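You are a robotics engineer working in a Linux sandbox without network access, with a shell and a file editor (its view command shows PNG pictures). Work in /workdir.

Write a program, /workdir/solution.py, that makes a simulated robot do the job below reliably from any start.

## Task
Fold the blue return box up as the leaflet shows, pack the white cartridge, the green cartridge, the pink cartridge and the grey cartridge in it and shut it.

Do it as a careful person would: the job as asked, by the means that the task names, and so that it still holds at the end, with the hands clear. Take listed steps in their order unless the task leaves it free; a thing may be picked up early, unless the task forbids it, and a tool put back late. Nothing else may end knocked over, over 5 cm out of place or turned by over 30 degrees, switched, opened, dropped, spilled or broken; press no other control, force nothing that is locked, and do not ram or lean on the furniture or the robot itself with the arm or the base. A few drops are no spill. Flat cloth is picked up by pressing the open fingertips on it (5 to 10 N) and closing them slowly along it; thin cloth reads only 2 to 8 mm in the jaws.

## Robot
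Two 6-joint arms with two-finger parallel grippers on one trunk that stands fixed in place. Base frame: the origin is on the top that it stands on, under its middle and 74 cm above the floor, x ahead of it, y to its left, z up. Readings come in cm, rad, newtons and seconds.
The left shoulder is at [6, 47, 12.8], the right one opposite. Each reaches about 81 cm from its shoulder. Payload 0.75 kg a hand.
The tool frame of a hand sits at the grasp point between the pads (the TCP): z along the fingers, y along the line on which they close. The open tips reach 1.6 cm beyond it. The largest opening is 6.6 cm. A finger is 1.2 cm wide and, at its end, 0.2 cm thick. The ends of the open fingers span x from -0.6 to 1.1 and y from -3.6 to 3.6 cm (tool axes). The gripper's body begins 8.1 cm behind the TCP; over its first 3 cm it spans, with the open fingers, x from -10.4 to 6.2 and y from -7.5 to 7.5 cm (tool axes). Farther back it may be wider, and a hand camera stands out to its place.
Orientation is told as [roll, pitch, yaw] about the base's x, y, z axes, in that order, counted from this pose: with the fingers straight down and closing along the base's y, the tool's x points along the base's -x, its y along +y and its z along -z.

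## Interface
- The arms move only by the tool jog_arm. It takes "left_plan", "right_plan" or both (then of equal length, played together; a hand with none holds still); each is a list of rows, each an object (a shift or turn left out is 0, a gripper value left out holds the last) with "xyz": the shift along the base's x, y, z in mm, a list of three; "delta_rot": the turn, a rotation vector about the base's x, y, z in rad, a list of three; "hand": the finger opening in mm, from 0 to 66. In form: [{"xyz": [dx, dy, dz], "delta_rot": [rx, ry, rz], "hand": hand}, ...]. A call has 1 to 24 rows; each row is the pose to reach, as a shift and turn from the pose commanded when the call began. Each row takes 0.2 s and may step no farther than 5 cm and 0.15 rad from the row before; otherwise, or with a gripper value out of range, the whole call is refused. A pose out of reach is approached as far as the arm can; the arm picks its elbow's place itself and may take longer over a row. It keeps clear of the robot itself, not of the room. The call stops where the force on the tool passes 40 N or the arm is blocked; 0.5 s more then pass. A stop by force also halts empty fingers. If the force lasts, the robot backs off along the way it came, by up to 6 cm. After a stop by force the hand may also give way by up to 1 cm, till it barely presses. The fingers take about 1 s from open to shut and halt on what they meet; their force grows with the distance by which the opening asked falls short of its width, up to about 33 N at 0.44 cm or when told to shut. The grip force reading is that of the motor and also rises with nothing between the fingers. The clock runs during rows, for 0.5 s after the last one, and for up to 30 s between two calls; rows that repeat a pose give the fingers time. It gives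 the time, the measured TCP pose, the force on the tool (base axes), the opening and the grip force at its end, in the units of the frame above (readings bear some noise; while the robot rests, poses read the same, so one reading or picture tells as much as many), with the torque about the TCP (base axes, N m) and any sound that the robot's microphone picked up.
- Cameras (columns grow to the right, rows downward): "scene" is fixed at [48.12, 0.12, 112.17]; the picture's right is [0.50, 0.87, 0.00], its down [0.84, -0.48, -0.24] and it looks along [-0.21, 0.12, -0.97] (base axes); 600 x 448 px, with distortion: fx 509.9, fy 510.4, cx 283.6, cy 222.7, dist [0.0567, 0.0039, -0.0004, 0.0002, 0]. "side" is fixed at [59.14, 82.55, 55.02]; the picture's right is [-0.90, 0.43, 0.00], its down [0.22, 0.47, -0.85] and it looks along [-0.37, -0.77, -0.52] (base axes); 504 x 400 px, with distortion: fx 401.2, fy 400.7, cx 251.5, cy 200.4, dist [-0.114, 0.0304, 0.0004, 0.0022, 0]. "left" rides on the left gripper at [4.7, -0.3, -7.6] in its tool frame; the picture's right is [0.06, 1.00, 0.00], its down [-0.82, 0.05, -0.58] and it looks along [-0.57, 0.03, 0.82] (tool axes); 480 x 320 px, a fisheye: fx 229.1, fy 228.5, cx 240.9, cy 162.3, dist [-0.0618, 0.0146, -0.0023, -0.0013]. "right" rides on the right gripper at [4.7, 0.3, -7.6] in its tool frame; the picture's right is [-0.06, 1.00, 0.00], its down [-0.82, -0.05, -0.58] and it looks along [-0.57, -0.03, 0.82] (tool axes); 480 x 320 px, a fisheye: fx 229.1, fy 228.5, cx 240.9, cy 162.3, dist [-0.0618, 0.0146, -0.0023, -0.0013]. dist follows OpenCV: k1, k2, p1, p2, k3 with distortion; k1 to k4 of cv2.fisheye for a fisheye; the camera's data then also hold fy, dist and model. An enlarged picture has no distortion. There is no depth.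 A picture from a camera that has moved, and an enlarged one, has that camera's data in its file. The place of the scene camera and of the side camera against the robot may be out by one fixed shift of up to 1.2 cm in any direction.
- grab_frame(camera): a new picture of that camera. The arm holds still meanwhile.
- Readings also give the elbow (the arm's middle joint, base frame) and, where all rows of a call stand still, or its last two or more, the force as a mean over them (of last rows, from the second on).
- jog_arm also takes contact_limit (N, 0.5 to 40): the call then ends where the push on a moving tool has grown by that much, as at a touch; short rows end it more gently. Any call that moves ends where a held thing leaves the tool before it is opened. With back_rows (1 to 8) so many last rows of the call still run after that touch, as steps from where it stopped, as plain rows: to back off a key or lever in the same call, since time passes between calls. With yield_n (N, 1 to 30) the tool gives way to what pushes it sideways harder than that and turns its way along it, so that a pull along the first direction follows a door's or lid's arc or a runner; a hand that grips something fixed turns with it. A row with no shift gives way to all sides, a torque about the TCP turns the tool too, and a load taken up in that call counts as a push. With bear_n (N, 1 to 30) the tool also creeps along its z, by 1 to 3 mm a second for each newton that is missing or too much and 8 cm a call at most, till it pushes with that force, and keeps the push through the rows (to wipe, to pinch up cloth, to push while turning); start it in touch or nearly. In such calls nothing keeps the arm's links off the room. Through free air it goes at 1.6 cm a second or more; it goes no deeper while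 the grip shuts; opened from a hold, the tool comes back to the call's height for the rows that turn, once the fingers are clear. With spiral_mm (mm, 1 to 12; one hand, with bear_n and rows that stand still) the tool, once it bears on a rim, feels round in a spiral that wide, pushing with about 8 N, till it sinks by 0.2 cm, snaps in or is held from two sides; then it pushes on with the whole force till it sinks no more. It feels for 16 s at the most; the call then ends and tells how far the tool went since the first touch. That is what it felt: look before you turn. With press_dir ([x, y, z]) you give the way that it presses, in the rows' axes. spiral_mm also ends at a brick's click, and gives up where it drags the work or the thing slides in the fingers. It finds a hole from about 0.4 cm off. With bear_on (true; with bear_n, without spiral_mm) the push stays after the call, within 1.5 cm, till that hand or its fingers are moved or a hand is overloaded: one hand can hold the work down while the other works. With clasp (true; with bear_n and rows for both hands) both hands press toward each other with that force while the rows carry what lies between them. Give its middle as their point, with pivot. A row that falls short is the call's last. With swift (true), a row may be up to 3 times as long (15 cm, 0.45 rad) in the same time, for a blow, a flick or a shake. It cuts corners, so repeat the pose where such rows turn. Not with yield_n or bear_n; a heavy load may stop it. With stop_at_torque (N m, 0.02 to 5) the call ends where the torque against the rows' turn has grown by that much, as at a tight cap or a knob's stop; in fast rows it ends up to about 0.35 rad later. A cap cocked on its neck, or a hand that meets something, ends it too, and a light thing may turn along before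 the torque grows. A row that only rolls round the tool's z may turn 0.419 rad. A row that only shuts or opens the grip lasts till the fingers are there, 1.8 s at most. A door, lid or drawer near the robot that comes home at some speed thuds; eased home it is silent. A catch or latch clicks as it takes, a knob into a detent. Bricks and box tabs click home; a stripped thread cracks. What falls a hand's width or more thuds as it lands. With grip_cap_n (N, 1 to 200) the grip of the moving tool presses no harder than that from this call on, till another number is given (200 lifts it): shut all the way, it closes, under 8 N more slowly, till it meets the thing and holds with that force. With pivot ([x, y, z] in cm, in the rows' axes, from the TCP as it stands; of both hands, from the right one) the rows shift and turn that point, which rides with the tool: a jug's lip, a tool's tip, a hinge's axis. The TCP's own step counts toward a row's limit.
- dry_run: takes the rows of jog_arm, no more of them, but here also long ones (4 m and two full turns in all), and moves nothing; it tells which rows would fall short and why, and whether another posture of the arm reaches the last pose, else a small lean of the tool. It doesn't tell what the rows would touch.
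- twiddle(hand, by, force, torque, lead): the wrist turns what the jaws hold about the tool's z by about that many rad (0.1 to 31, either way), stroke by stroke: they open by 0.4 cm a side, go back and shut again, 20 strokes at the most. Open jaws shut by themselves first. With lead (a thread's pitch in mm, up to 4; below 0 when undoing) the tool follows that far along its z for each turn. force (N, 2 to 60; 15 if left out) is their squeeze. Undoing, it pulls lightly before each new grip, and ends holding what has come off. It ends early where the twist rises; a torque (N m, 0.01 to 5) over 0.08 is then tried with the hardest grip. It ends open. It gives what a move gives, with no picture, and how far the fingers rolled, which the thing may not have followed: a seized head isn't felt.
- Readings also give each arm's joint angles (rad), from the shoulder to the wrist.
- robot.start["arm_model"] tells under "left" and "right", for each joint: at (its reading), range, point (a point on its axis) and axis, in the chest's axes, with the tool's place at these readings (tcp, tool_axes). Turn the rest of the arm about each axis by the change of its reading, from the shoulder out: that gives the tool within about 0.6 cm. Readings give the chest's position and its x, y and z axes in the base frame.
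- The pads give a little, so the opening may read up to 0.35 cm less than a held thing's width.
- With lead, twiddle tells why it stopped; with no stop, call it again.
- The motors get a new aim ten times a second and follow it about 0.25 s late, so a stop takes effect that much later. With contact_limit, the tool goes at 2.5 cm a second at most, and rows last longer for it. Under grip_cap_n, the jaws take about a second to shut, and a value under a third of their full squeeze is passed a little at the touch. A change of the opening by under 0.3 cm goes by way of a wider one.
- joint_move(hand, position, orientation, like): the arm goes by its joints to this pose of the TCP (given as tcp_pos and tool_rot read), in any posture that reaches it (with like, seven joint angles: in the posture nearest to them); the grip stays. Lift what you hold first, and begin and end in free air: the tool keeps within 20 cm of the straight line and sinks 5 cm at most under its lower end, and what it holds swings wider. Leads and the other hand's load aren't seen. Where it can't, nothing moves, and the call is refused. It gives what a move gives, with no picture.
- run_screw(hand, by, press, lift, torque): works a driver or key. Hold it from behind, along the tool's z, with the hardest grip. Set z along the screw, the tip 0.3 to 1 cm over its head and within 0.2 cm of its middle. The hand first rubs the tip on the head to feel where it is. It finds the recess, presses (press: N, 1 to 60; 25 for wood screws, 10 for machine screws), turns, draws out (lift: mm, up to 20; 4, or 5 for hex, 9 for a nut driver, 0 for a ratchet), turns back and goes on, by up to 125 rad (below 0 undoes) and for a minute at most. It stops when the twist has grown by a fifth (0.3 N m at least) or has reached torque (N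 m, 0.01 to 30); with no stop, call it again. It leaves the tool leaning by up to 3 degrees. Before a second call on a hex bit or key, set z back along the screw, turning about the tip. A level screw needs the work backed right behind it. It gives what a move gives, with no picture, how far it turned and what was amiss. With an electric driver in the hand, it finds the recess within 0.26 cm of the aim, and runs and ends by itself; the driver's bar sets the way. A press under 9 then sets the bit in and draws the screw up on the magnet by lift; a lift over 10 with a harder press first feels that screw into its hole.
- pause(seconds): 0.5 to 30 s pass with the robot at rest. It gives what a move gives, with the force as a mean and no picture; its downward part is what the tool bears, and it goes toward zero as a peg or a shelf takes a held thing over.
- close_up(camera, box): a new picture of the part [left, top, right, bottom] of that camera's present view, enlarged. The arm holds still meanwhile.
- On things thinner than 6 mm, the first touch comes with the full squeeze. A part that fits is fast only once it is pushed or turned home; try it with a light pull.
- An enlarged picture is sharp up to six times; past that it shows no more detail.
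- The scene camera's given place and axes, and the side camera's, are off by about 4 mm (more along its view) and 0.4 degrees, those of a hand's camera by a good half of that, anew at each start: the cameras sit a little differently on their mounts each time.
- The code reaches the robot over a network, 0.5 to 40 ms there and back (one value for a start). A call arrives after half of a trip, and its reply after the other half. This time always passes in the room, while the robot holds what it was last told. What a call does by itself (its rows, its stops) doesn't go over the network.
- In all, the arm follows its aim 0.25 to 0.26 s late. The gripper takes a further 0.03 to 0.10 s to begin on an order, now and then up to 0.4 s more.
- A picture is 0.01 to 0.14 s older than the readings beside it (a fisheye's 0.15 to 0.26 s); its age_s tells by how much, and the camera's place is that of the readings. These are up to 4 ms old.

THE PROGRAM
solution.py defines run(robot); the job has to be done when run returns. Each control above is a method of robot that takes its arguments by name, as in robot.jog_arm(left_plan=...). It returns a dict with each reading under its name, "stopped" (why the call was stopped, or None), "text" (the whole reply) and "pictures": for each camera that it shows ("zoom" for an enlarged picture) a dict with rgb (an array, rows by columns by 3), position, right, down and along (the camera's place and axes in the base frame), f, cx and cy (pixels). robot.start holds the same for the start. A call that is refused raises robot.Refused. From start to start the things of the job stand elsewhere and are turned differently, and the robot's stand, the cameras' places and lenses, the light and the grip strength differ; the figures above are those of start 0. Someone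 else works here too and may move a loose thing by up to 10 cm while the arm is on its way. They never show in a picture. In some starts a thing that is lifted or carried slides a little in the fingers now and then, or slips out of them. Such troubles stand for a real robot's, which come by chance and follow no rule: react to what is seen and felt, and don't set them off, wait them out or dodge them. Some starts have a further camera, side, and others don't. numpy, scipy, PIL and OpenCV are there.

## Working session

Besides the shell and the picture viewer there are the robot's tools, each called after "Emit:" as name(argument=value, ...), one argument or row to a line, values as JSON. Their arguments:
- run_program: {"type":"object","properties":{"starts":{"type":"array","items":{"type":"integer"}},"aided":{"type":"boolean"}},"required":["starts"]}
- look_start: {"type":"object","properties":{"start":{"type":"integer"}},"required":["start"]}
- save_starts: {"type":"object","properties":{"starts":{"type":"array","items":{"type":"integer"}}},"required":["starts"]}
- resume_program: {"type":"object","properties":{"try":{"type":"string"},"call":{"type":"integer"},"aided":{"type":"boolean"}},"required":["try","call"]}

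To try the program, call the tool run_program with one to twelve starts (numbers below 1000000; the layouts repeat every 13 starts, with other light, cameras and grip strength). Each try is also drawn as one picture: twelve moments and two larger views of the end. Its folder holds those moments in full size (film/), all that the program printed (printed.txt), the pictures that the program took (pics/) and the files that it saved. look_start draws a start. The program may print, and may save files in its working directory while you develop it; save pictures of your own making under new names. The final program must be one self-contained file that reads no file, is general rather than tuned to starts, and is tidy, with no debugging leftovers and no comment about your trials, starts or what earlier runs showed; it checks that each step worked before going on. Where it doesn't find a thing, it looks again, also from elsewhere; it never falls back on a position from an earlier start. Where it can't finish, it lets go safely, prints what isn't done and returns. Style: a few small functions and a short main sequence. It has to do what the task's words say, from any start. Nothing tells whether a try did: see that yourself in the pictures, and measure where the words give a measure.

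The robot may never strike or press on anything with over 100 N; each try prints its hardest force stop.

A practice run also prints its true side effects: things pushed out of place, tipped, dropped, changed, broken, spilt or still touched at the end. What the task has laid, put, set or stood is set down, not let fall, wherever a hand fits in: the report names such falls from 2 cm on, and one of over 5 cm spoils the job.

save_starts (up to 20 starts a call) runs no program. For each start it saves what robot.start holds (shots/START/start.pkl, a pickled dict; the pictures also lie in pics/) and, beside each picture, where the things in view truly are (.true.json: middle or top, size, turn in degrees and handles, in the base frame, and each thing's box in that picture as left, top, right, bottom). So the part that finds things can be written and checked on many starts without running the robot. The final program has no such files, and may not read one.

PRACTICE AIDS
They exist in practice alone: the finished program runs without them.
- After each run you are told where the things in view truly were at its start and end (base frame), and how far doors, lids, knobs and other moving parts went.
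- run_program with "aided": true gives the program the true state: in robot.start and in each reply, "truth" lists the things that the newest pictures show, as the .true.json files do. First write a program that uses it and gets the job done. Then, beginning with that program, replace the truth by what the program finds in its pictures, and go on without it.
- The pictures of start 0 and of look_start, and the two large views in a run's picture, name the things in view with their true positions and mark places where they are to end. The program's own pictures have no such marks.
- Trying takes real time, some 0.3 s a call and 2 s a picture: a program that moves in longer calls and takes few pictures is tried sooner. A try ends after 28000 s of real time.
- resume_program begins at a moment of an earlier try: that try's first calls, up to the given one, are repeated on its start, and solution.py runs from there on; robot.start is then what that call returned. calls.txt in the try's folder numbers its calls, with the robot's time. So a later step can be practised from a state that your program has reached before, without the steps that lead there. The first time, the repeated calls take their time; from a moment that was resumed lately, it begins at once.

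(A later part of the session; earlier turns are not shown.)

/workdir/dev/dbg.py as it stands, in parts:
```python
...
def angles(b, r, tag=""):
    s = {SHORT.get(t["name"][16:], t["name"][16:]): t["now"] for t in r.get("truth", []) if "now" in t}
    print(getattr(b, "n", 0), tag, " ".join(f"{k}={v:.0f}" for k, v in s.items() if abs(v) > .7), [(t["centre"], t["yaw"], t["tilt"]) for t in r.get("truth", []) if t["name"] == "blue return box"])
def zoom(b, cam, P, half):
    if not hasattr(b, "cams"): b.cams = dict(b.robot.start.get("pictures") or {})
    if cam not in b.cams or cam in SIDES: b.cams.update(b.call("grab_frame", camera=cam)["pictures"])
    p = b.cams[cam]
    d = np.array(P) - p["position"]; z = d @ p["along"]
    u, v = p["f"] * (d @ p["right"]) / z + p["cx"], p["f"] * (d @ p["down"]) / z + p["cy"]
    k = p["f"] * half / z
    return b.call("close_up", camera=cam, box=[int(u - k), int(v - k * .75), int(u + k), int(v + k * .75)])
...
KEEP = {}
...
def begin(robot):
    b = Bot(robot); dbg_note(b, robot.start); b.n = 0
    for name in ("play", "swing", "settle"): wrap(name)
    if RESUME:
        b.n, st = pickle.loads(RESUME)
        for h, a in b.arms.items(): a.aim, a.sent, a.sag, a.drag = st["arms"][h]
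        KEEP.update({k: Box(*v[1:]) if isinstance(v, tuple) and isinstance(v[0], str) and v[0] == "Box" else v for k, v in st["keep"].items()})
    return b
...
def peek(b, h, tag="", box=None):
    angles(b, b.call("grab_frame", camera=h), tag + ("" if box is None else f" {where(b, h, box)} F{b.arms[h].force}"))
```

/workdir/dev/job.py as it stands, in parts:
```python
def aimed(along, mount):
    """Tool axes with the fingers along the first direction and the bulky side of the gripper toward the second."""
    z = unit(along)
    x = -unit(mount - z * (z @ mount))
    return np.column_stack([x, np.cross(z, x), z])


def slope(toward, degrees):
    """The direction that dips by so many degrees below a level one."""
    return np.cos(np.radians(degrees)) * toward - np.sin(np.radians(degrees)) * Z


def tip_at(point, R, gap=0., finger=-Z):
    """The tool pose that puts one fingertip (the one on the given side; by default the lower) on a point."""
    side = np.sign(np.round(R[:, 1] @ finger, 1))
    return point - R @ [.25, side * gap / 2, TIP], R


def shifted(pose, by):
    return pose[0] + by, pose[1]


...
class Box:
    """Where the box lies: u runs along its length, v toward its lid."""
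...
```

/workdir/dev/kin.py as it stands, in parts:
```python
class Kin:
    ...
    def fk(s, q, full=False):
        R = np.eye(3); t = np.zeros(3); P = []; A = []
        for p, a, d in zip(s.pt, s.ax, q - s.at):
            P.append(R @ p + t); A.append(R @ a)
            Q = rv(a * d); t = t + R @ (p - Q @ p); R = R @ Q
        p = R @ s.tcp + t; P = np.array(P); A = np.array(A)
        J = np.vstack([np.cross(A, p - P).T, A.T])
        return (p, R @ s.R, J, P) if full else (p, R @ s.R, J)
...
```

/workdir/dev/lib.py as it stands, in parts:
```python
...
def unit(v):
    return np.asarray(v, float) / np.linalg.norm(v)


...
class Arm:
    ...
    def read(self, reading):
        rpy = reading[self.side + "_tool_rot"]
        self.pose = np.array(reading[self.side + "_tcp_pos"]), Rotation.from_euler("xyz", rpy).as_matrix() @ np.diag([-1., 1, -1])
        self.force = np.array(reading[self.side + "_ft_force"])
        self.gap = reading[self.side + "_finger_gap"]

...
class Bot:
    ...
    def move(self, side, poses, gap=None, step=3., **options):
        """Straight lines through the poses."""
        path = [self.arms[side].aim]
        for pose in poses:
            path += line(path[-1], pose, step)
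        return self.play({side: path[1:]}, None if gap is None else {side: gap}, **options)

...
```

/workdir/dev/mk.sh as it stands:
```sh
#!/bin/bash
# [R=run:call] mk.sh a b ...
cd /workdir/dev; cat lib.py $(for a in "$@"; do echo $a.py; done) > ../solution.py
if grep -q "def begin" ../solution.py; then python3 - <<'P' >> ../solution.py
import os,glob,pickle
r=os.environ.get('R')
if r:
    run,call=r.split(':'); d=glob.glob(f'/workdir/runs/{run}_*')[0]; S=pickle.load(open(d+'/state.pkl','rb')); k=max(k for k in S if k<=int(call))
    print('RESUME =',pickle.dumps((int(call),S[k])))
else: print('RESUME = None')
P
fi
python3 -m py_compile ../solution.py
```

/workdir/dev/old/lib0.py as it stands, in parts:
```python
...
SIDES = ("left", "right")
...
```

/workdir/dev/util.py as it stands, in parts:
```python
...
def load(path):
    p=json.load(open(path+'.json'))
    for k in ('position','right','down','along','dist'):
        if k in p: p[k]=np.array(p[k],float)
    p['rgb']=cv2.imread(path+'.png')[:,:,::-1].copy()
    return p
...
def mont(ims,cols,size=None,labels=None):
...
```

Emit:
run_program(
  starts=[1],
  aided=true,
)

```text
start 1: the program ran to its end; ended at 53 s after 53 calls; force stops 0; side effects: filter box is still touched; picture: runs/021_start1/film.png
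truly, at the start (base frame, cm): blue return box middle [24.1, -5.6, 0.2], turned 91.0 degrees; white cartridge middle [12.6, 25.0, 1.5], turned -71.0 degrees; blue return box inside top [23.7, -5.6, 0.3], turned 91.0 degrees; green cartridge middle [19.0, 26.8, 1.5], turned -77.0 degrees; pink cartridge middle [25.5, 28.7, 1.5], turned -71.0 degrees; grey cartridge middle [31.9, 30.5, 1.5], turned -77.0 degrees; blue return box left inner wall middle [24.7, -26.5, 0.2], turned to 0.0 degrees (shut 90.0, open 0.0); small filter tray middle [22.3, 27.8, 0.6], turned -74.0 degrees; blue return box left wall top middle [24.6, -23.0, 0.2], turned to 0.0 degrees (shut 90.0, open 0.0); blue return box left front ear middle [34.1, -18.8, 0.2], turned to -0.0 degrees (shut 90.0, open 0.0); blue return box left outer wall middle [24.5, -19.6, 0.2], turned to 0.0 degrees (shut 90.0, open 0.0); blue return box right inner wall middle [23.6, 15.4, 0.2], turned to 0.0 degrees (shut 90.0, open 0.0); blue return box left back ear middle [14.8, -19.3, 0.2], turned to 0.0 degrees (shut 90.0, open 0.0); blue return box right wall top middle [23.7, 11.9, 0.2], turned to 0.0 degrees (shut 90.0, open 0.0); blue return box right front ear middle [33.5, 8.2, 0.2], turned to -0.0 degrees (shut 90.0, open 0.0)
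truly, at the end (base frame, cm): blue return box middle [27.0, -13.8, 0.2], turned 92.0 degrees; white cartridge middle [12.6, 25.0, 1.5], turned -71.0 degrees; blue return box inside top [26.6, -13.8, 0.3], turned 92.0 degrees; green cartridge middle [19.0, 26.8, 1.5], turned -77.0 degrees; pink cartridge middle [25.5, 28.7, 1.5], turned -71.0 degrees; grey cartridge middle [31.9, 30.5, 1.5], turned -77.0 degrees; blue return box right back ear middle [16.8, -0.8, 1.1], turned to 18.0 degrees (shut 90.0, open 0.0); blue return box left outer wall middle [27.5, -27.8, 0.2], turned to 0.0 degrees (shut 90.0, open 0.0); blue return box left front ear middle [37.1, -26.9, 0.2], turned to 0.0 degrees (shut 90.0, open 0.0); blue return box front wall middle [36.7, -13.5, 0.2], turned to 0.1 degrees (shut 90.0, open 0.0); blue return box left wall top middle [27.6, -31.3, 0.2], turned to 0.0 degrees (shut 90.0, open 0.0); blue return box right wall top middle [26.3, 3.7, 0.2], turned to 0.0 degrees (shut 90.0, open 0.0); blue return box right inner wall middle [26.2, 7.1, 0.2], turned to 0.0 degrees (shut 90.0, open 0.0); blue return box right outer wall middle [26.5, 0.2, 0.2], turned to 0.0 degrees (shut 90.0, open 0.0); blue return box right lid wing middle [6.9, -2.5, 0.2], turned to 0.1 degrees (shut 90.0, open 0.0); blue return box left inner wall middle [27.8, -34.7, 0.2], turned to 0.0 degrees (shut 90.0, open 0.0)
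truly, parts that move: blue return box left inner wall turns from 90 (shut) to 0 (open) degrees: 0 at the start, 0 to 0 on the way, 0 at the end; blue return box left wall top turns from 90 (shut) to 0 (open) degrees: 0 at the start, 0 to 0 on the way, 0 at the end; blue return box left front ear turns from 90 (shut) to 0 (open) degrees: -0 at the start, -0 to -0 on the way, 0 at the end; blue return box left outer wall turns from 90 (shut) to 0 (open) degrees: 0 at the start, 0 to 0.1 on the way, 0 at the end; blue return box right inner wall turns from 90 (shut) to 0 (open) degrees: 0 at the start, 0 to 0 on the way, 0 at the end; blue return box left back ear turns from 90 (shut) to 0 (open) degrees: 0 at the start, 0 to 0 on the way, 0 at the end; blue return box right wall top turns from 90 (shut) to 0 (open) degrees: 0 at the start, 0 to 0 on the way, 0 at the end; blue return box right front ear turns from 90 (shut) to 0 (open) degrees: -0 at the start, -0 to -0 on the way, 0 at the end
1   [([24.1, -5.6, 0.2], 91.0, 0)]
0.2842529753061853 [-0.2 -2.3 14.8]
16   [([26.7, -12.2, 0.2], 90.0, 0)]
0.043604823456478314 [-1.5 -0.2 17.5]
27   [([26.7, -12.2, 0.2], 90.0, 0)]
  look left [-0.71  0.16 -0.15] [ 1.03  0.24 -0.92] 289
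0.041274092768359694 [17.65  9.43  0.32] [ 0.   6.2 11.4]
[16.72  9.41  0.32] [-5.  23.6 10.3]
42 closed [14.93  9.83  2.43] F[-5.2 11.6  5. ] be+=20 [([26.9, -13.5, 0.2], 92.0, 0)]
44 more [13.09  9.76  4.88] F[-3.1  8.  -6.1] be+=46 [([27.0, -13.8, 0.2], 92.0, 0)]
46 off [18.15  9.32  5.3 ] F[ 2.7 -9.9 -6.4] be+=18 [([27.0, -13.8, 0.2], 92.0, 0)]
  look left [ 0.58  1.96 -0.13] [ 0.91  0.29 -3.36] 269
53  be+=18 [([27.0, -13.8, 0.2], 92.0, 0)]
```

```bash
cd /workdir; cat > dev/e15.py <<'E'
def run(robot):
    b = begin(robot); box = KEEP["box"]; L, h = "left", "right"
    box = Box(*box.origin[:2], np.radians(92), box.origin[2]); U, V = box.U, box.V
    def fork(theta, d, e=33, r=4.):
        t = np.radians(theta); z = slope(-U, e); up = unit(Z - z * z[2])
        return tip_at(box(10.47, 6.65 + r * np.cos(t), .15 + r * np.sin(t)) - d * z, aimed(z, np.cos(t) * V + np.sin(t) * up))
    R = fork(0, 0)[1]
    b.move(L, [tip_at(box(18.5, 10, 2.1), R)], gap=2.6)
    b.move(L, [tip_at(box(14, 10, 2.1), R)], step=.8); peek(b, L, "in", box)
    b.move(L, [fork(3, 3.6, r=3.4)] * 3, gap=.8); peek(b, L, "shut", box)
    b.move(L, [fork(15, 2.5), fork(25, 1), fork(35, -.5)], step=.7); peek(b, L, "35", box)
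    for a, c in ((45, 90), (100, 120), (130, 140), (150, 160)):
        b.move(L, [fork(t, -.5, 33 + max(0, t - 120) * .2) for t in range(a, c + 1, 5)], step=1); peek(b, L, str(c), box)
        angles(b, zoom(b, "side", box(0, 0, 5), 26))
E
R=021:52 dev/mk.sh model job dbg e15
```

```text
(no output)
```

Emit:
resume_program(
  try="runs/021_start1",
  call=52,
  aided=true,
)

```text
start 1: the program ran to its end; ended at 67 s after 20 calls; force stops 0; side effects: filter box is still touched; filter box right back ear is still touched; filter box lid is still touched; picture: runs/022_start1/film.png
truly, at the start (base frame, cm): blue return box middle [24.1, -5.6, 0.2], turned 91.0 degrees; white cartridge middle [12.6, 25.0, 1.5], turned -71.0 degrees; blue return box inside top [23.7, -5.6, 0.3], turned 91.0 degrees; green cartridge middle [19.0, 26.8, 1.5], turned -77.0 degrees; pink cartridge middle [25.5, 28.7, 1.5], turned -71.0 degrees; grey cartridge middle [31.9, 30.5, 1.5], turned -77.0 degrees; blue return box left inner wall middle [24.7, -26.5, 0.2], turned to 0.0 degrees (shut 90.0, open 0.0); small filter tray middle [22.3, 27.8, 0.6], turned -74.0 degrees; blue return box left wall top middle [24.6, -23.0, 0.2], turned to 0.0 degrees (shut 90.0, open 0.0); blue return box left front ear middle [34.1, -18.8, 0.2], turned to -0.0 degrees (shut 90.0, open 0.0); blue return box left outer wall middle [24.5, -19.6, 0.2], turned to 0.0 degrees (shut 90.0, open 0.0); blue return box right inner wall middle [23.6, 15.4, 0.2], turned to 0.0 degrees (shut 90.0, open 0.0); blue return box left back ear middle [14.8, -19.3, 0.2], turned to 0.0 degrees (shut 90.0, open 0.0); blue return box right wall top middle [23.7, 11.9, 0.2], turned to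 0.0 degrees (shut 90.0, open 0.0); blue return box right front ear middle [33.5, 8.2, 0.2], turned to -0.0 degrees (shut 90.0, open 0.0)
truly, at the end (base frame, cm): blue return box middle [28.0, -17.5, 0.2], turned 86.0 degrees; white cartridge middle [12.6, 25.0, 1.5], turned -71.0 degrees; blue return box inside top [27.6, -17.5, 0.3], turned 86.0 degrees; green cartridge middle [19.0, 26.8, 1.5], turned -77.0 degrees; pink cartridge middle [25.5, 28.7, 1.5], turned -71.0 degrees; grey cartridge middle [31.9, 30.5, 1.5], turned -77.0 degrees; blue return box right back ear middle [22.8, -3.9, 3.4], turned to -24.2 degrees (shut 90.0, open 0.0); blue return box right outer wall middle [29.0, -3.6, 0.2], turned to 0.2 degrees (shut 90.0, open 0.0); blue return box front wall middle [37.7, -18.2, 0.2], turned to 0.5 degrees (shut 90.0, open 0.0); blue return box right wall top middle [29.2, -0.1, 0.2], turned to 0.1 degrees (shut 90.0, open 0.0); blue return box right lid wing middle [25.4, -5.3, 12.2], turned to 0.9 degrees (shut 90.0, open 0.0); blue return box back wall middle [23.0, -17.2, 2.9], turned to 120.9 degrees (shut 90.0, open 0.0); blue return box right inner wall middle [29.4, 3.3, 0.2], turned to 0.1 degrees (shut 90.0, open 0.0); blue return box left outer wall middle [27.0, -31.5, 0.2], turned to 0.0 degrees (shut 90.0, open 0.0); blue return box left front ear middle [36.7, -31.7, 0.2], turned to 0.4 degrees (shut 90.0, open 0.0); blue return box lid middle [24.5, -17.3, 12.1], turned to -31.6 degrees (shut 90.0, open 0.0)
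truly, parts that move: blue return box left inner wall turns from 90 (shut) to 0 (open) degrees: 0 at the start, 0 to 0 on the way, 0 at the end; blue return box left wall top turns from 90 (shut) to 0 (open) degrees: 0 at the start, 0 to 0 on the way, -0 at the end; blue return box left front ear turns from 90 (shut) to 0 (open) degrees: -0 at the start, -0 to 0.5 on the way, 0.4 at the end; blue return box left outer wall turns from 90 (shut) to 0 (open) degrees: 0 at the start, 0 to 0.6 on the way, 0 at the end; blue return box right inner wall turns from 90 (shut) to 0 (open) degrees: 0 at the start, 0 to 0.1 on the way, 0.1 at the end; blue return box left back ear turns from 90 (shut) to 0 (open) degrees: 0 at the start, -5.9 to 0 on the way, -1.4 at the end; blue return box right wall top turns from 90 (shut) to 0 (open) degrees: 0 at the start, 0 to 0.1 on the way, 0.1 at the end; blue return box right front ear turns from 90 (shut) to 0 (open) degrees: -0 at the start, -0 to -0 on the way, 0 at the end
55 in [14.85  9.92  0.67] F[-2.7 10.   3.3] be+=18 [([27.0, -13.8, 0.2], 92.0, 0)]
57 shut [13.82  9.96  1.52] F[-2.2  9.   4. ] be+=31 [([27.0, -13.8, 0.2], 92.0, 0)]
59 35 [10.66 10.69  1.09] F[-6.3 17.4  2.5] be+=38 B=8 [([26.8, -14.7, 0.2], 96.0, 0)]
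61 90 [10.37  7.38  2.71] F[-8.8 14.1  0.7] be+=25 right lid wing=1 [([27.5, -15.3, 0.2], 100.0, 0)]
63  be+=25 right lid wing=1 [([27.5, -15.3, 0.2], 100.0, 0)]
65 120 [10.55  4.52  1.96] F[-7.4 13.9  2.6] be+=5 right lid wing=1 B=93 be-=-6 [([28.8, -16.2, 0.2], 96.0, 0)]
66  be+=4 right lid wing=1 B=93 be-=-6 [([28.9, -16.2, 0.2], 96.0, 0)]
68 140 [10.38  3.88  1.8 ] F[-12.2  19.8   8.2] be+=-11 right lid wing=1 B=108 be-=-1 [([28.6, -17.0, 0.2], 90.0, 0)]
69  be+=-11 right lid wing=1 B=108 be-=-1 [([28.6, -17.0, 0.2], 90.0, 0)]
71 160 [10.05  3.43  1.75] F[-12.6  21.6  16.1] be+=-24 right lid wing=1 B=121 lid=-32 [([28.0, -17.5, 0.2], 86.0, 0)]
72  be+=-24 right lid wing=1 B=121 lid=-32 [([28.0, -17.5, 0.2], 86.0, 0)]
```

```bash
cd /workdir; python3 - <<'E'
import cv2,glob,sys
sys.path.insert(0,'dev')
from util import mont
fs=sorted(glob.glob('runs/022_start1/pics/*zoom.png')); l=sorted(glob.glob('runs/022_start1/pics/*left.png'))
print(l)
ims=[cv2.resize(cv2.imread(f),(480,360)) for f in (fs[0],fs[1],fs[3])]+[cv2.imread(f) for f in (l[-6],l[-5],l[-4])]
cv2.imwrite('view/a.png',mont(ims,3))
E
```

```text
['runs/022_start1/pics/066_left.png', 'runs/022_start1/pics/068_left.png', 'runs/022_start1/pics/070_left.png', 'runs/022_start1/pics/073_left.png', 'runs/022_start1/pics/077_left.png', 'runs/022_start1/pics/080_left.png', 'runs/022_start1/pics/083_left.png']
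```

View /workdir/view/a.png

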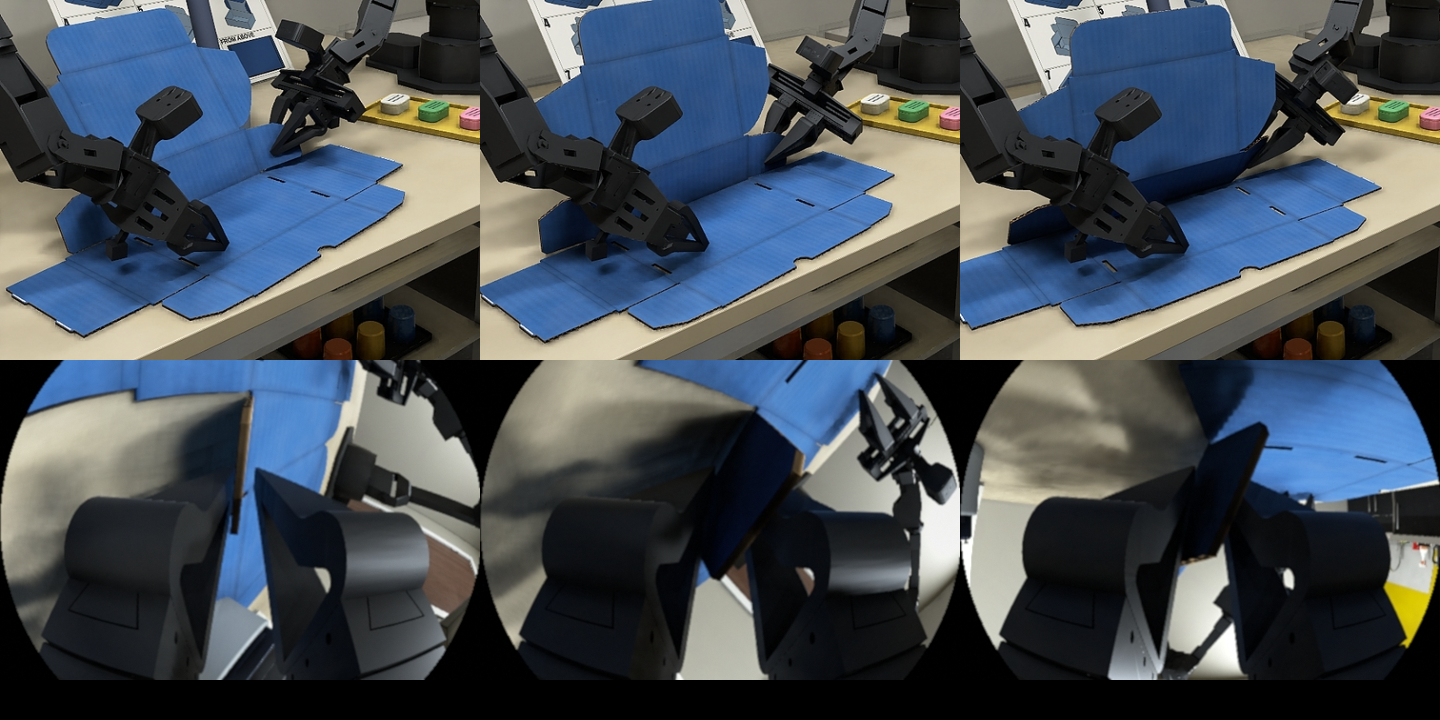

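```bash
cd /workdir
cat > dev/e15.py <<'E'
def run(robot):
    b = begin(robot); box = KEEP["box"]; L, h = "left", "right"
    box = Box(*box.origin[:2], np.radians(92), box.origin[2]); U, V = box.U, box.V
    def fork(theta, u, e=37, r=4.2):
        t = np.radians(theta); z = slope(-U, e); up = unit(Z - z * z[2])
        return tip_at(box(u, 6.65 + r * np.cos(t), .15 + r * np.sin(t)), aimed(z, np.cos(t) * V + np.sin(t) * up))
    R = fork(0, 0)[1]; T = lambda u, z, g: tip_at(box(u, 10.4, z), R, g)
    b.move(L, [T(18.5, 1.1, 2.6)], gap=2.6)
    b.move(L, [T(15, 1.1, 2.6)], step=.8); peek(b, L, "in", box)
    b.move(L, [T(14.5, 1.3, 1.5)] * 2, gap=1.5)
    b.move(L, [T(11.5, .55, 1.5)], step=.6); peek(b, L, "root", box)
    b.move(L, [T(11.2, 1.7, 1.5)], step=.4); peek(b, L, "up", box)
    b.move(L, [T(9.2, 2., 1.5)], step=.5); peek(b, L, "on", box)
    b.move(L, [fork(t, 9.2) for t in range(45, 91, 5)], step=1); peek(b, L, "90", box)
    b.move(L, [fork(t, 9.2) for t in range(95, 121, 5)], step=1); peek(b, L, "120", box); angles(b, zoom(b, "side", box(0, 0, 5), 26))
    b.move(h, [shifted(b.arms[h].aim, 2 * Z - 1 * U), shifted(b.arms[h].aim, 4 * Z - 14 * U)]); peek(b, L, "left", box)
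    b.move(L, [fork(t, 9.2, 37 + (t - 120) * .15) for t in range(125, 161, 5)], gap=.8, step=1); peek(b, L, "160", box); angles(b, zoom(b, "side", box(0, 0, 5), 26))
    b.move(L, [fork(t, 9.2, 37 + max(0, t - 120) * .15) for t in range(155, 79, -5)], gap=2.5, step=1); peek(b, L, "back", box)
    b.move(L, [fork(80, 19)]); peek(b, L, "out", box); angles(b, zoom(b, "side", box(0, 0, 5), 26))
E
R=021:52 dev/mk.sh model job dbg e15
```

```text
(no output)
```

Emit:
resume_program(
  try="runs/021_start1",
  call=52,
  aided=true,
)

```text
start 1: the program ran to its end; ended at 77 s after 26 calls; force stops 0; side effects: none; picture: runs/023_start1/film.png
truly, at the start (base frame, cm): blue return box middle [24.1, -5.6, 0.2], turned 91.0 degrees; white cartridge middle [12.6, 25.0, 1.5], turned -71.0 degrees; blue return box inside top [23.7, -5.6, 0.3], turned 91.0 degrees; green cartridge middle [19.0, 26.8, 1.5], turned -77.0 degrees; pink cartridge middle [25.5, 28.7, 1.5], turned -71.0 degrees; grey cartridge middle [31.9, 30.5, 1.5], turned -77.0 degrees; blue return box left inner wall middle [24.7, -26.5, 0.2], turned to 0.0 degrees (shut 90.0, open 0.0); small filter tray middle [22.3, 27.8, 0.6], turned -74.0 degrees; blue return box left wall top middle [24.6, -23.0, 0.2], turned to 0.0 degrees (shut 90.0, open 0.0); blue return box left front ear middle [34.1, -18.8, 0.2], turned to -0.0 degrees (shut 90.0, open 0.0); blue return box left outer wall middle [24.5, -19.6, 0.2], turned to 0.0 degrees (shut 90.0, open 0.0); blue return box right inner wall middle [23.6, 15.4, 0.2], turned to 0.0 degrees (shut 90.0, open 0.0); blue return box left back ear middle [14.8, -19.3, 0.2], turned to 0.0 degrees (shut 90.0, open 0.0); blue return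 box right wall top middle [23.7, 11.9, 0.2], turned to 0.0 degrees (shut 90.0, open 0.0); blue return box right front ear middle [33.5, 8.2, 0.2], turned to -0.0 degrees (shut 90.0, open 0.0)
truly, at the end (base frame, cm): blue return box middle [27.8, -18.8, 0.2], turned 86.0 degrees; white cartridge middle [12.6, 25.0, 1.5], turned -71.0 degrees; blue return box inside top [27.4, -18.7, 0.3], turned 86.0 degrees; green cartridge middle [19.0, 26.8, 1.5], turned -77.0 degrees; pink cartridge middle [25.5, 28.7, 1.5], turned -71.0 degrees; grey cartridge middle [31.9, 30.5, 1.5], turned -77.0 degrees; blue return box front wall middle [37.6, -19.5, 0.2], turned to 1.2 degrees (shut 90.0, open 0.0); blue return box left outer wall middle [26.8, -32.7, 0.2], turned to 0.5 degrees (shut 90.0, open 0.0); blue return box left front ear middle [36.5, -32.9, 0.3], turned to 1.2 degrees (shut 90.0, open 0.0); blue return box right back ear middle [20.1, -4.7, 2.4], turned to -4.0 degrees (shut 90.0, open 0.0); blue return box right inner wall middle [29.3, 2.1, 0.3], turned to 0.5 degrees (shut 90.0, open 0.0); blue return box right lid wing middle [13.2, -5.6, 9.5], turned to 1.0 degrees (shut 90.0, open 0.0); blue return box back wall middle [19.2, -18.1, 2.6], turned to 51.6 degrees (shut 90.0, open 0.0); blue return box right wall top middle [29.1, -1.3, 0.2], turned to 0.6 degrees (shut 90.0, open 0.0); blue return box left wall top middle [26.6, -36.2, 0.2], turned to 0.3 degrees (shut 90.0, open 0.0); blue return box left back ear middle [18.3, -31.6, 2.5], turned to -1.2 degrees (shut 90.0, open 0.0)
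truly, parts that move: blue return box left inner wall turns from 90 (shut) to 0 (open) degrees: 0 at the start, 0 to 0 on the way, 0 at the end; blue return box left wall top turns from 90 (shut) to 0 (open) degrees: 0 at the start, 0 to 0.3 on the way, 0.3 at the end; blue return box left front ear turns from 90 (shut) to 0 (open) degrees: -0 at the start, -0 to 1.8 on the way, 1.2 at the end; blue return box left outer wall turns from 90 (shut) to 0 (open) degrees: 0 at the start, -0.2 to 2 on the way, 0.5 at the end; blue return box right inner wall turns from 90 (shut) to 0 (open) degrees: 0 at the start, 0 to 0.5 on the way, 0.5 at the end; blue return box left back ear turns from 90 (shut) to 0 (open) degrees: 0 at the start, -1.3 to 0 on the way, -1.2 at the end; blue return box right wall top turns from 90 (shut) to 0 (open) degrees: 0 at the start, 0 to 0.6 on the way, 0.6 at the end; blue return box right front ear turns from 90 (shut) to 0 (open) degrees: -0 at the start, -0 to -0 on the way, -0 at the end
55 in [15.07 10.41  0.77] F[-2.4 10.4  2.8] be+=19 [([27.0, -13.8, 0.2], 92.0, 0)]
58 root [11.68 10.3   0.11] F[-2.4 13.6  4.4] be+=31 [([27.0, -13.8, 0.2], 92.0, 0)]
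60 up [11.58 10.41  0.38] F[  2.6   3.4 -11.2] be+=38 B=1 [([27.0, -13.8, 0.2], 92.0, 0)]
62 on [ 9.81 11.02  0.44] F[-5.1 17.8  1.3] be+=41 B=4 [([26.8, -14.8, 0.2], 96.0, 0)]
64 90 [9.6  7.35 2.62] F[-7.4 10.4  0.6] be+=35 o-=1 fe-=1 right lid wing=1 B=59 [([27.3, -15.7, 0.4], 100.0, 1)]
66 120 [9.96 4.41 1.96] F[-9.5 16.7  0.3] be+=14 o-=2 B=88 right lid wing=1 fe-=2 be-=-1 [([28.7, -16.6, 0.5], 97.0, 2)]
68  be+=14 o-=2 B=88 right lid wing=1 fe-=2 be-=-1 [([28.7, -16.6, 0.5], 97.0, 2)]
STOP 69 stopped in row 4 (left hand): the held thing left the tool; the commanded pose is now the measured one
70 left [9.69 3.7  2.44] F[ 2.2 -3.4  0.3] be+=1 F=3 right lid wing=1 B=82 fe-=1 be-=-1 [([29.0, -17.8, 0.9], 91.0, 5)]
72 160 [9.68 3.32 1.28] F[-8.8 16.1 11. ] be+=-33 o+=5 F=1 right lid wing=1 B=121 fe-=1 lid=-18 [([28.0, -18.5, 1.0], 82.0, 5)]
73  be+=-33 o+=5 F=1 right lid wing=1 B=121 fe-=1 lid=-18 [([28.0, -18.5, 1.0], 82.0, 5)]
75 back [9.7  8.83 3.07] F[  5.5 -10.9  -7.6] be+=-2 right lid wing=1 F=1 fe-=1 B=52 [([27.8, -18.8, 0.2], 86.0, 0)]
77 out [19.51  8.85  3.52] F[  3.7 -10.5  -4.6] F=1 be+=-4 fe-=1 right lid wing=1 B=52 be-=-1 [([27.8, -18.8, 0.2], 86.0, 0)]
78  F=1 be+=-4 fe-=1 right lid wing=1 B=52 be-=-1 [([27.8, -18.8, 0.2], 86.0, 0)]
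```

```bash
cd /workdir; cat > dev/id3.py <<'E'
import pickle
exec(open('/workdir/dev/old/lib0.py').read()); exec(open('/workdir/dev/kin.py').read())
np.set_printoptions(precision=2, suppress=True, linewidth=200)
o=pickle.load(open('/workdir/runs/012_start2/arm.pkl','rb')); S=pickle.load(open('/workdir/shots/2/start.pkl','rb'))
log=[r for n,name,kw,r in pickle.load(open('/workdir/runs/012_start2/log.pkl','rb')) if name=='jog_arm']
K={h:Kin(S['arm_model'][h],np.array([0,0,12.8])) for h in SIDES}
for hh in SIDES:
  rows=[]
  for h,i,q0,qs,qm,P,T,st,F in o:
    if h!=hh: continue
    r=[r for r in log if r[h+'_ft_force']==F and np.allclose(r[h+'_tcp_pos'],P[0])][0]
    p,R,J,Pj=K[h].fk(qm,True); A=J[3:].T
    tau=J[:3].T@np.array(F)/100+J[3:].T@np.array(r[h+'_wrist_torque'])
    com=p-10*R[:,2]; g=np.array([np.cross(A[j],com-Pj[j])[2] for j in range(6)])/10
    gx=np.array([np.cross(A[j],R[:,0])[2] for j in range(6)])
    prev=qs[max(0,len(qs)-4)] if len(qs)>3 else q0
    rows.append((qm-qs[-1],tau,g,gx,qm,qs[-1]-prev,J))
  E,T,G,GX,Q,D,J=[np.array(x) for x in zip(*rows)]
  pred=E*0
  for j in range(6):
    X=np.c_[T[:,j],np.ones(len(T))]; c=np.linalg.lstsq(X,E[:,j]*1000,rcond=None)[0]; r1=np.std(E[:,j]*1000-X@c)
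    X=np.c_[T[:,j],np.ones(len(T)),G[:,j],Q[:,j],GX[:,j]*(j>2)]; c2=np.linalg.lstsq(X,E[:,j]*1000,rcond=1e-4)[0]; pred[:,j]=X@c2/1000
    m=np.abs(D[:,j])>.03
    print(hh,j,'mrad/Nm,off',c,'rms %.1f'%r1,c2,'rms %.1f'%np.std(E[:,j]*1000-X@c2),'tau+ %.2f(%.2f) tau- %.2f(%.2f)'%(T[m&(D[:,j]>0),j].mean(),T[m&(D[:,j]>0),j].std(),T[m&(D[:,j]<0),j].mean(),T[m&(D[:,j]<0),j].std()))
  if hh=='left':
    for k in range(0,18): print(E[k]*1000,T[k],D[k]*100)
E
python3 dev/id3.py
```

```text
left 0 mrad/Nm,off [ 1.26 -5.74] rms 4.4 [  1.23   1.38   0.   -10.62   0.  ] rms 4.2 tau+ -0.23(0.84) tau- 0.21(0.89)
left 1 mrad/Nm,off [3.83 5.14] rms 15.7 [ 3.97 39.58  9.24 22.79  0.  ] rms 15.7 tau+ 0.18(0.61) tau- 0.47(0.58)
left 2 mrad/Nm,off [2.47 6.54] rms 8.1 [  2.35 -11.43  -9.97  -7.21   0.  ] rms 7.9 tau+ -3.15(0.72) tau- 3.58(0.31)
left 3 mrad/Nm,off [ 0.38 11.56] rms 8.9 [ -4.51  22.39 -68.55  25.6   -2.23] rms 6.1 tau+ 0.13(0.50) tau- -0.08(0.28)
left 4 mrad/Nm,off [-0.93  9.32] rms 11.5 [ -0.59  16.9  -13.2    0.72 -27.64] rms 5.5 tau+ 1.00(1.88) tau- -0.14(1.85)
left 5 mrad/Nm,off [-12.61 -10.13] rms 10.2 [ -4.64 -25.86  -0.01 -13.91  27.53] rms 8.0 tau+ 0.00(0.04) tau- -0.00(0.04)
[-6.08 -2.46  8.23 -2.91 16.12  4.78] [ 1.31  0.23  3.64 -1.05  2.08 -0.03] [  0.63  12.86  -8.74   4.9    5.66 -26.43]
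[-8.67 -0.08  8.9   6.1  17.88 -3.  ] [ 1.32  0.49  3.78 -0.88  2.3   0.03] [  3.17   8.45 -18.64  -2.48   3.01   8.91]
[-7.93  2.4  -7.48  0.   25.53  2.89] [-0.12 -1.77 -1.21  0.35  0.25 -0.03] [ 1.33  0.21  0.91  0.12 -3.59 -1.02]
[-11.62  27.31  -1.9   29.07  17.79 -30.38] [-1.23  0.42 -3.54  0.1  -2.1   0.05] [  8.75 -13.11   7.27 -30.25 -12.92  45.15]
[ -3.92  25.49  11.33  18.46   5.91 -19.6 ] [-0.07  2.03  0.37 -0.14 -0.65 -0.05] [ -4.08 -10.08  -0.86  -1.73   8.04  -0.24]
[ -7.49  17.    12.89  20.81  15.22 -24.01] [ 0.12  2.24  2.5  -0.34  0.8  -0.07] [ 0.69 -1.68 -1.47 -1.77 -1.21  1.98]
[ 0.12 17.37 -1.33 -0.27  0.91 -1.6 ] [-1.02  0.76 -3.04  0.56 -2.47 -0.09] [-2.61 -2.27  8.26 11.96  4.05  8.3 ]
[ -6.1  -14.3    3.65   3.11   7.42   1.17] [-0.41 -1.51 -1.64  0.28  0.03 -0.06] [  6.67   3.96   3.47   4.2  -10.85  -2.83]
[1.83 7.19 2.77 1.87 3.22 4.72] [-0.6  -0.12 -2.47  0.52 -1.05 -0.04] [-0.17 -0.64  2.3   0.17 -0.47 -1.38]
[-2.78 -1.24 -3.18 -4.   28.89  9.32] [ 1.57  0.17  3.44 -0.26  1.96  0.07] [ -2.18   1.25  -1.92  -1.57  -0.74 -23.99]
[ -0.56  32.17 -13.31  -2.65  25.25   4.65] [-0.91  0.76 -2.37  0.42 -2.12  0.04] [-2.86 -5.12  1.33 -0.89  2.22 -0.82]
[ -0.51  17.42 -14.    -7.72  27.13   7.5 ] [-0.61 -0.35 -2.34  0.35 -1.25  0.01] [-3.01 -1.79  2.25  1.31 -2.69 -4.61]
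[-10.19  10.86  10.51  16.41   3.88 -18.22] [-0.57  0.99 -0.78 -0.12 -0.73  0.02] [  9.26  -2.28  -0.77 -14.63   0.18  41.12]
[-14.79   7.95   4.22  19.3   -3.74 -24.29] [-0.42  0.17 -3.21  0.07 -2.31  0.01] [  7.26 -11.78   4.2   -7.13   3.82  11.45]
[ -5.89   3.66  18.83  14.14  -3.95 -14.83] [ 0.63  2.18  2.16  0.13  0.13 -0.03] [-0.03 -0.61 -2.78 -1.29  2.44  0.84]
[ -2.4  -13.44  19.18   8.55  -4.61  -9.75] [ 0.9   0.65  3.69 -0.11  2.03 -0.03] [ -1.33  16.67 -18.52   1.43  10.4   -2.83]
[ -2.36 -12.61  17.22  12.28   4.73  -8.9 ] [ 0.48  0.65  3.47 -0.28  2.27  0.01] [-4.5   5.37 -2.3   1.28 -1.75 -5.5 ]
[ -1.98 -12.07  21.24  11.44  -3.73  -7.69] [ 1.1   0.7   3.98 -0.14  2.3  -0.06] [-0.77  3.07 -4.1  -1.    0.28 -0.07]
right 0 mrad/Nm,off [ 2.19 -6.69] rms 5.3 [  1.73   1.2    0.   -11.65   0.  ] rms 4.8 tau+ -0.77(0.84) tau- 0.51(1.09)
right 1 mrad/Nm,off [4.61 8.52] rms 14.0 [  5.76 127.17  31.96  71.22   0.  ] rms 13.2 tau+ 0.29(1.16) tau- 0.74(1.13)
right 2 mrad/Nm,off [2.51 1.86] rms 5.0 [ 2.65 21.07  6.94  1.32  0.  ] rms 4.9 tau+ -3.77(0.40) tau- 3.91(0.58)
right 3 mrad/Nm,off [-3.2  13.44] rms 10.1 [ -3.72  11.53 -42.3    7.72 -21.55] rms 5.9 tau+ -0.03(0.52) tau- -0.18(0.27)
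right 4 mrad/Nm,off [-1.33  8.27] rms 9.1 [ -1.58   3.83 -20.17   6.77 -22.77] rms 4.8 tau+ 1.02(1.60) tau- -1.15(1.29)
right 5 mrad/Nm,off [-23.06 -11.11] rms 12.1 [ 39.84 -25.84   0.02 -13.73  42.41] rms 8.2 tau+ 0.02(0.04) tau- -0.01(0.05)
```

```bash
cd /workdir; ls; ls dev runs | head -100
```

```text
__pycache__
dev
pics
runs
shots
solution.py
start0
view
dev:
dbg.py
e1.py
e10.py
e11.py
e12.py
e13.py
e14.py
e15.py
e2.py
e3.py
e4.py
e5.py
e6.py
e7.py
e8.py
e9.py
id1.py
id2.py
id3.py
ik.py
job.py
k1.py
kin.py
lib.py
m.py
mk.sh
model.py
old
rect.py
t1.py
t2.py
top.py
util.py

runs:
002_start4
003_start4
004_start1
005_start1
006_start1
007_start1
008_start1
009_start1
010_start1
011_start1
012_start2
013_start1
014_start1
015_start1
016_start1
017_start1
018_start1
019_start1
020_start1
021_start1
022_start1
023_start1
```

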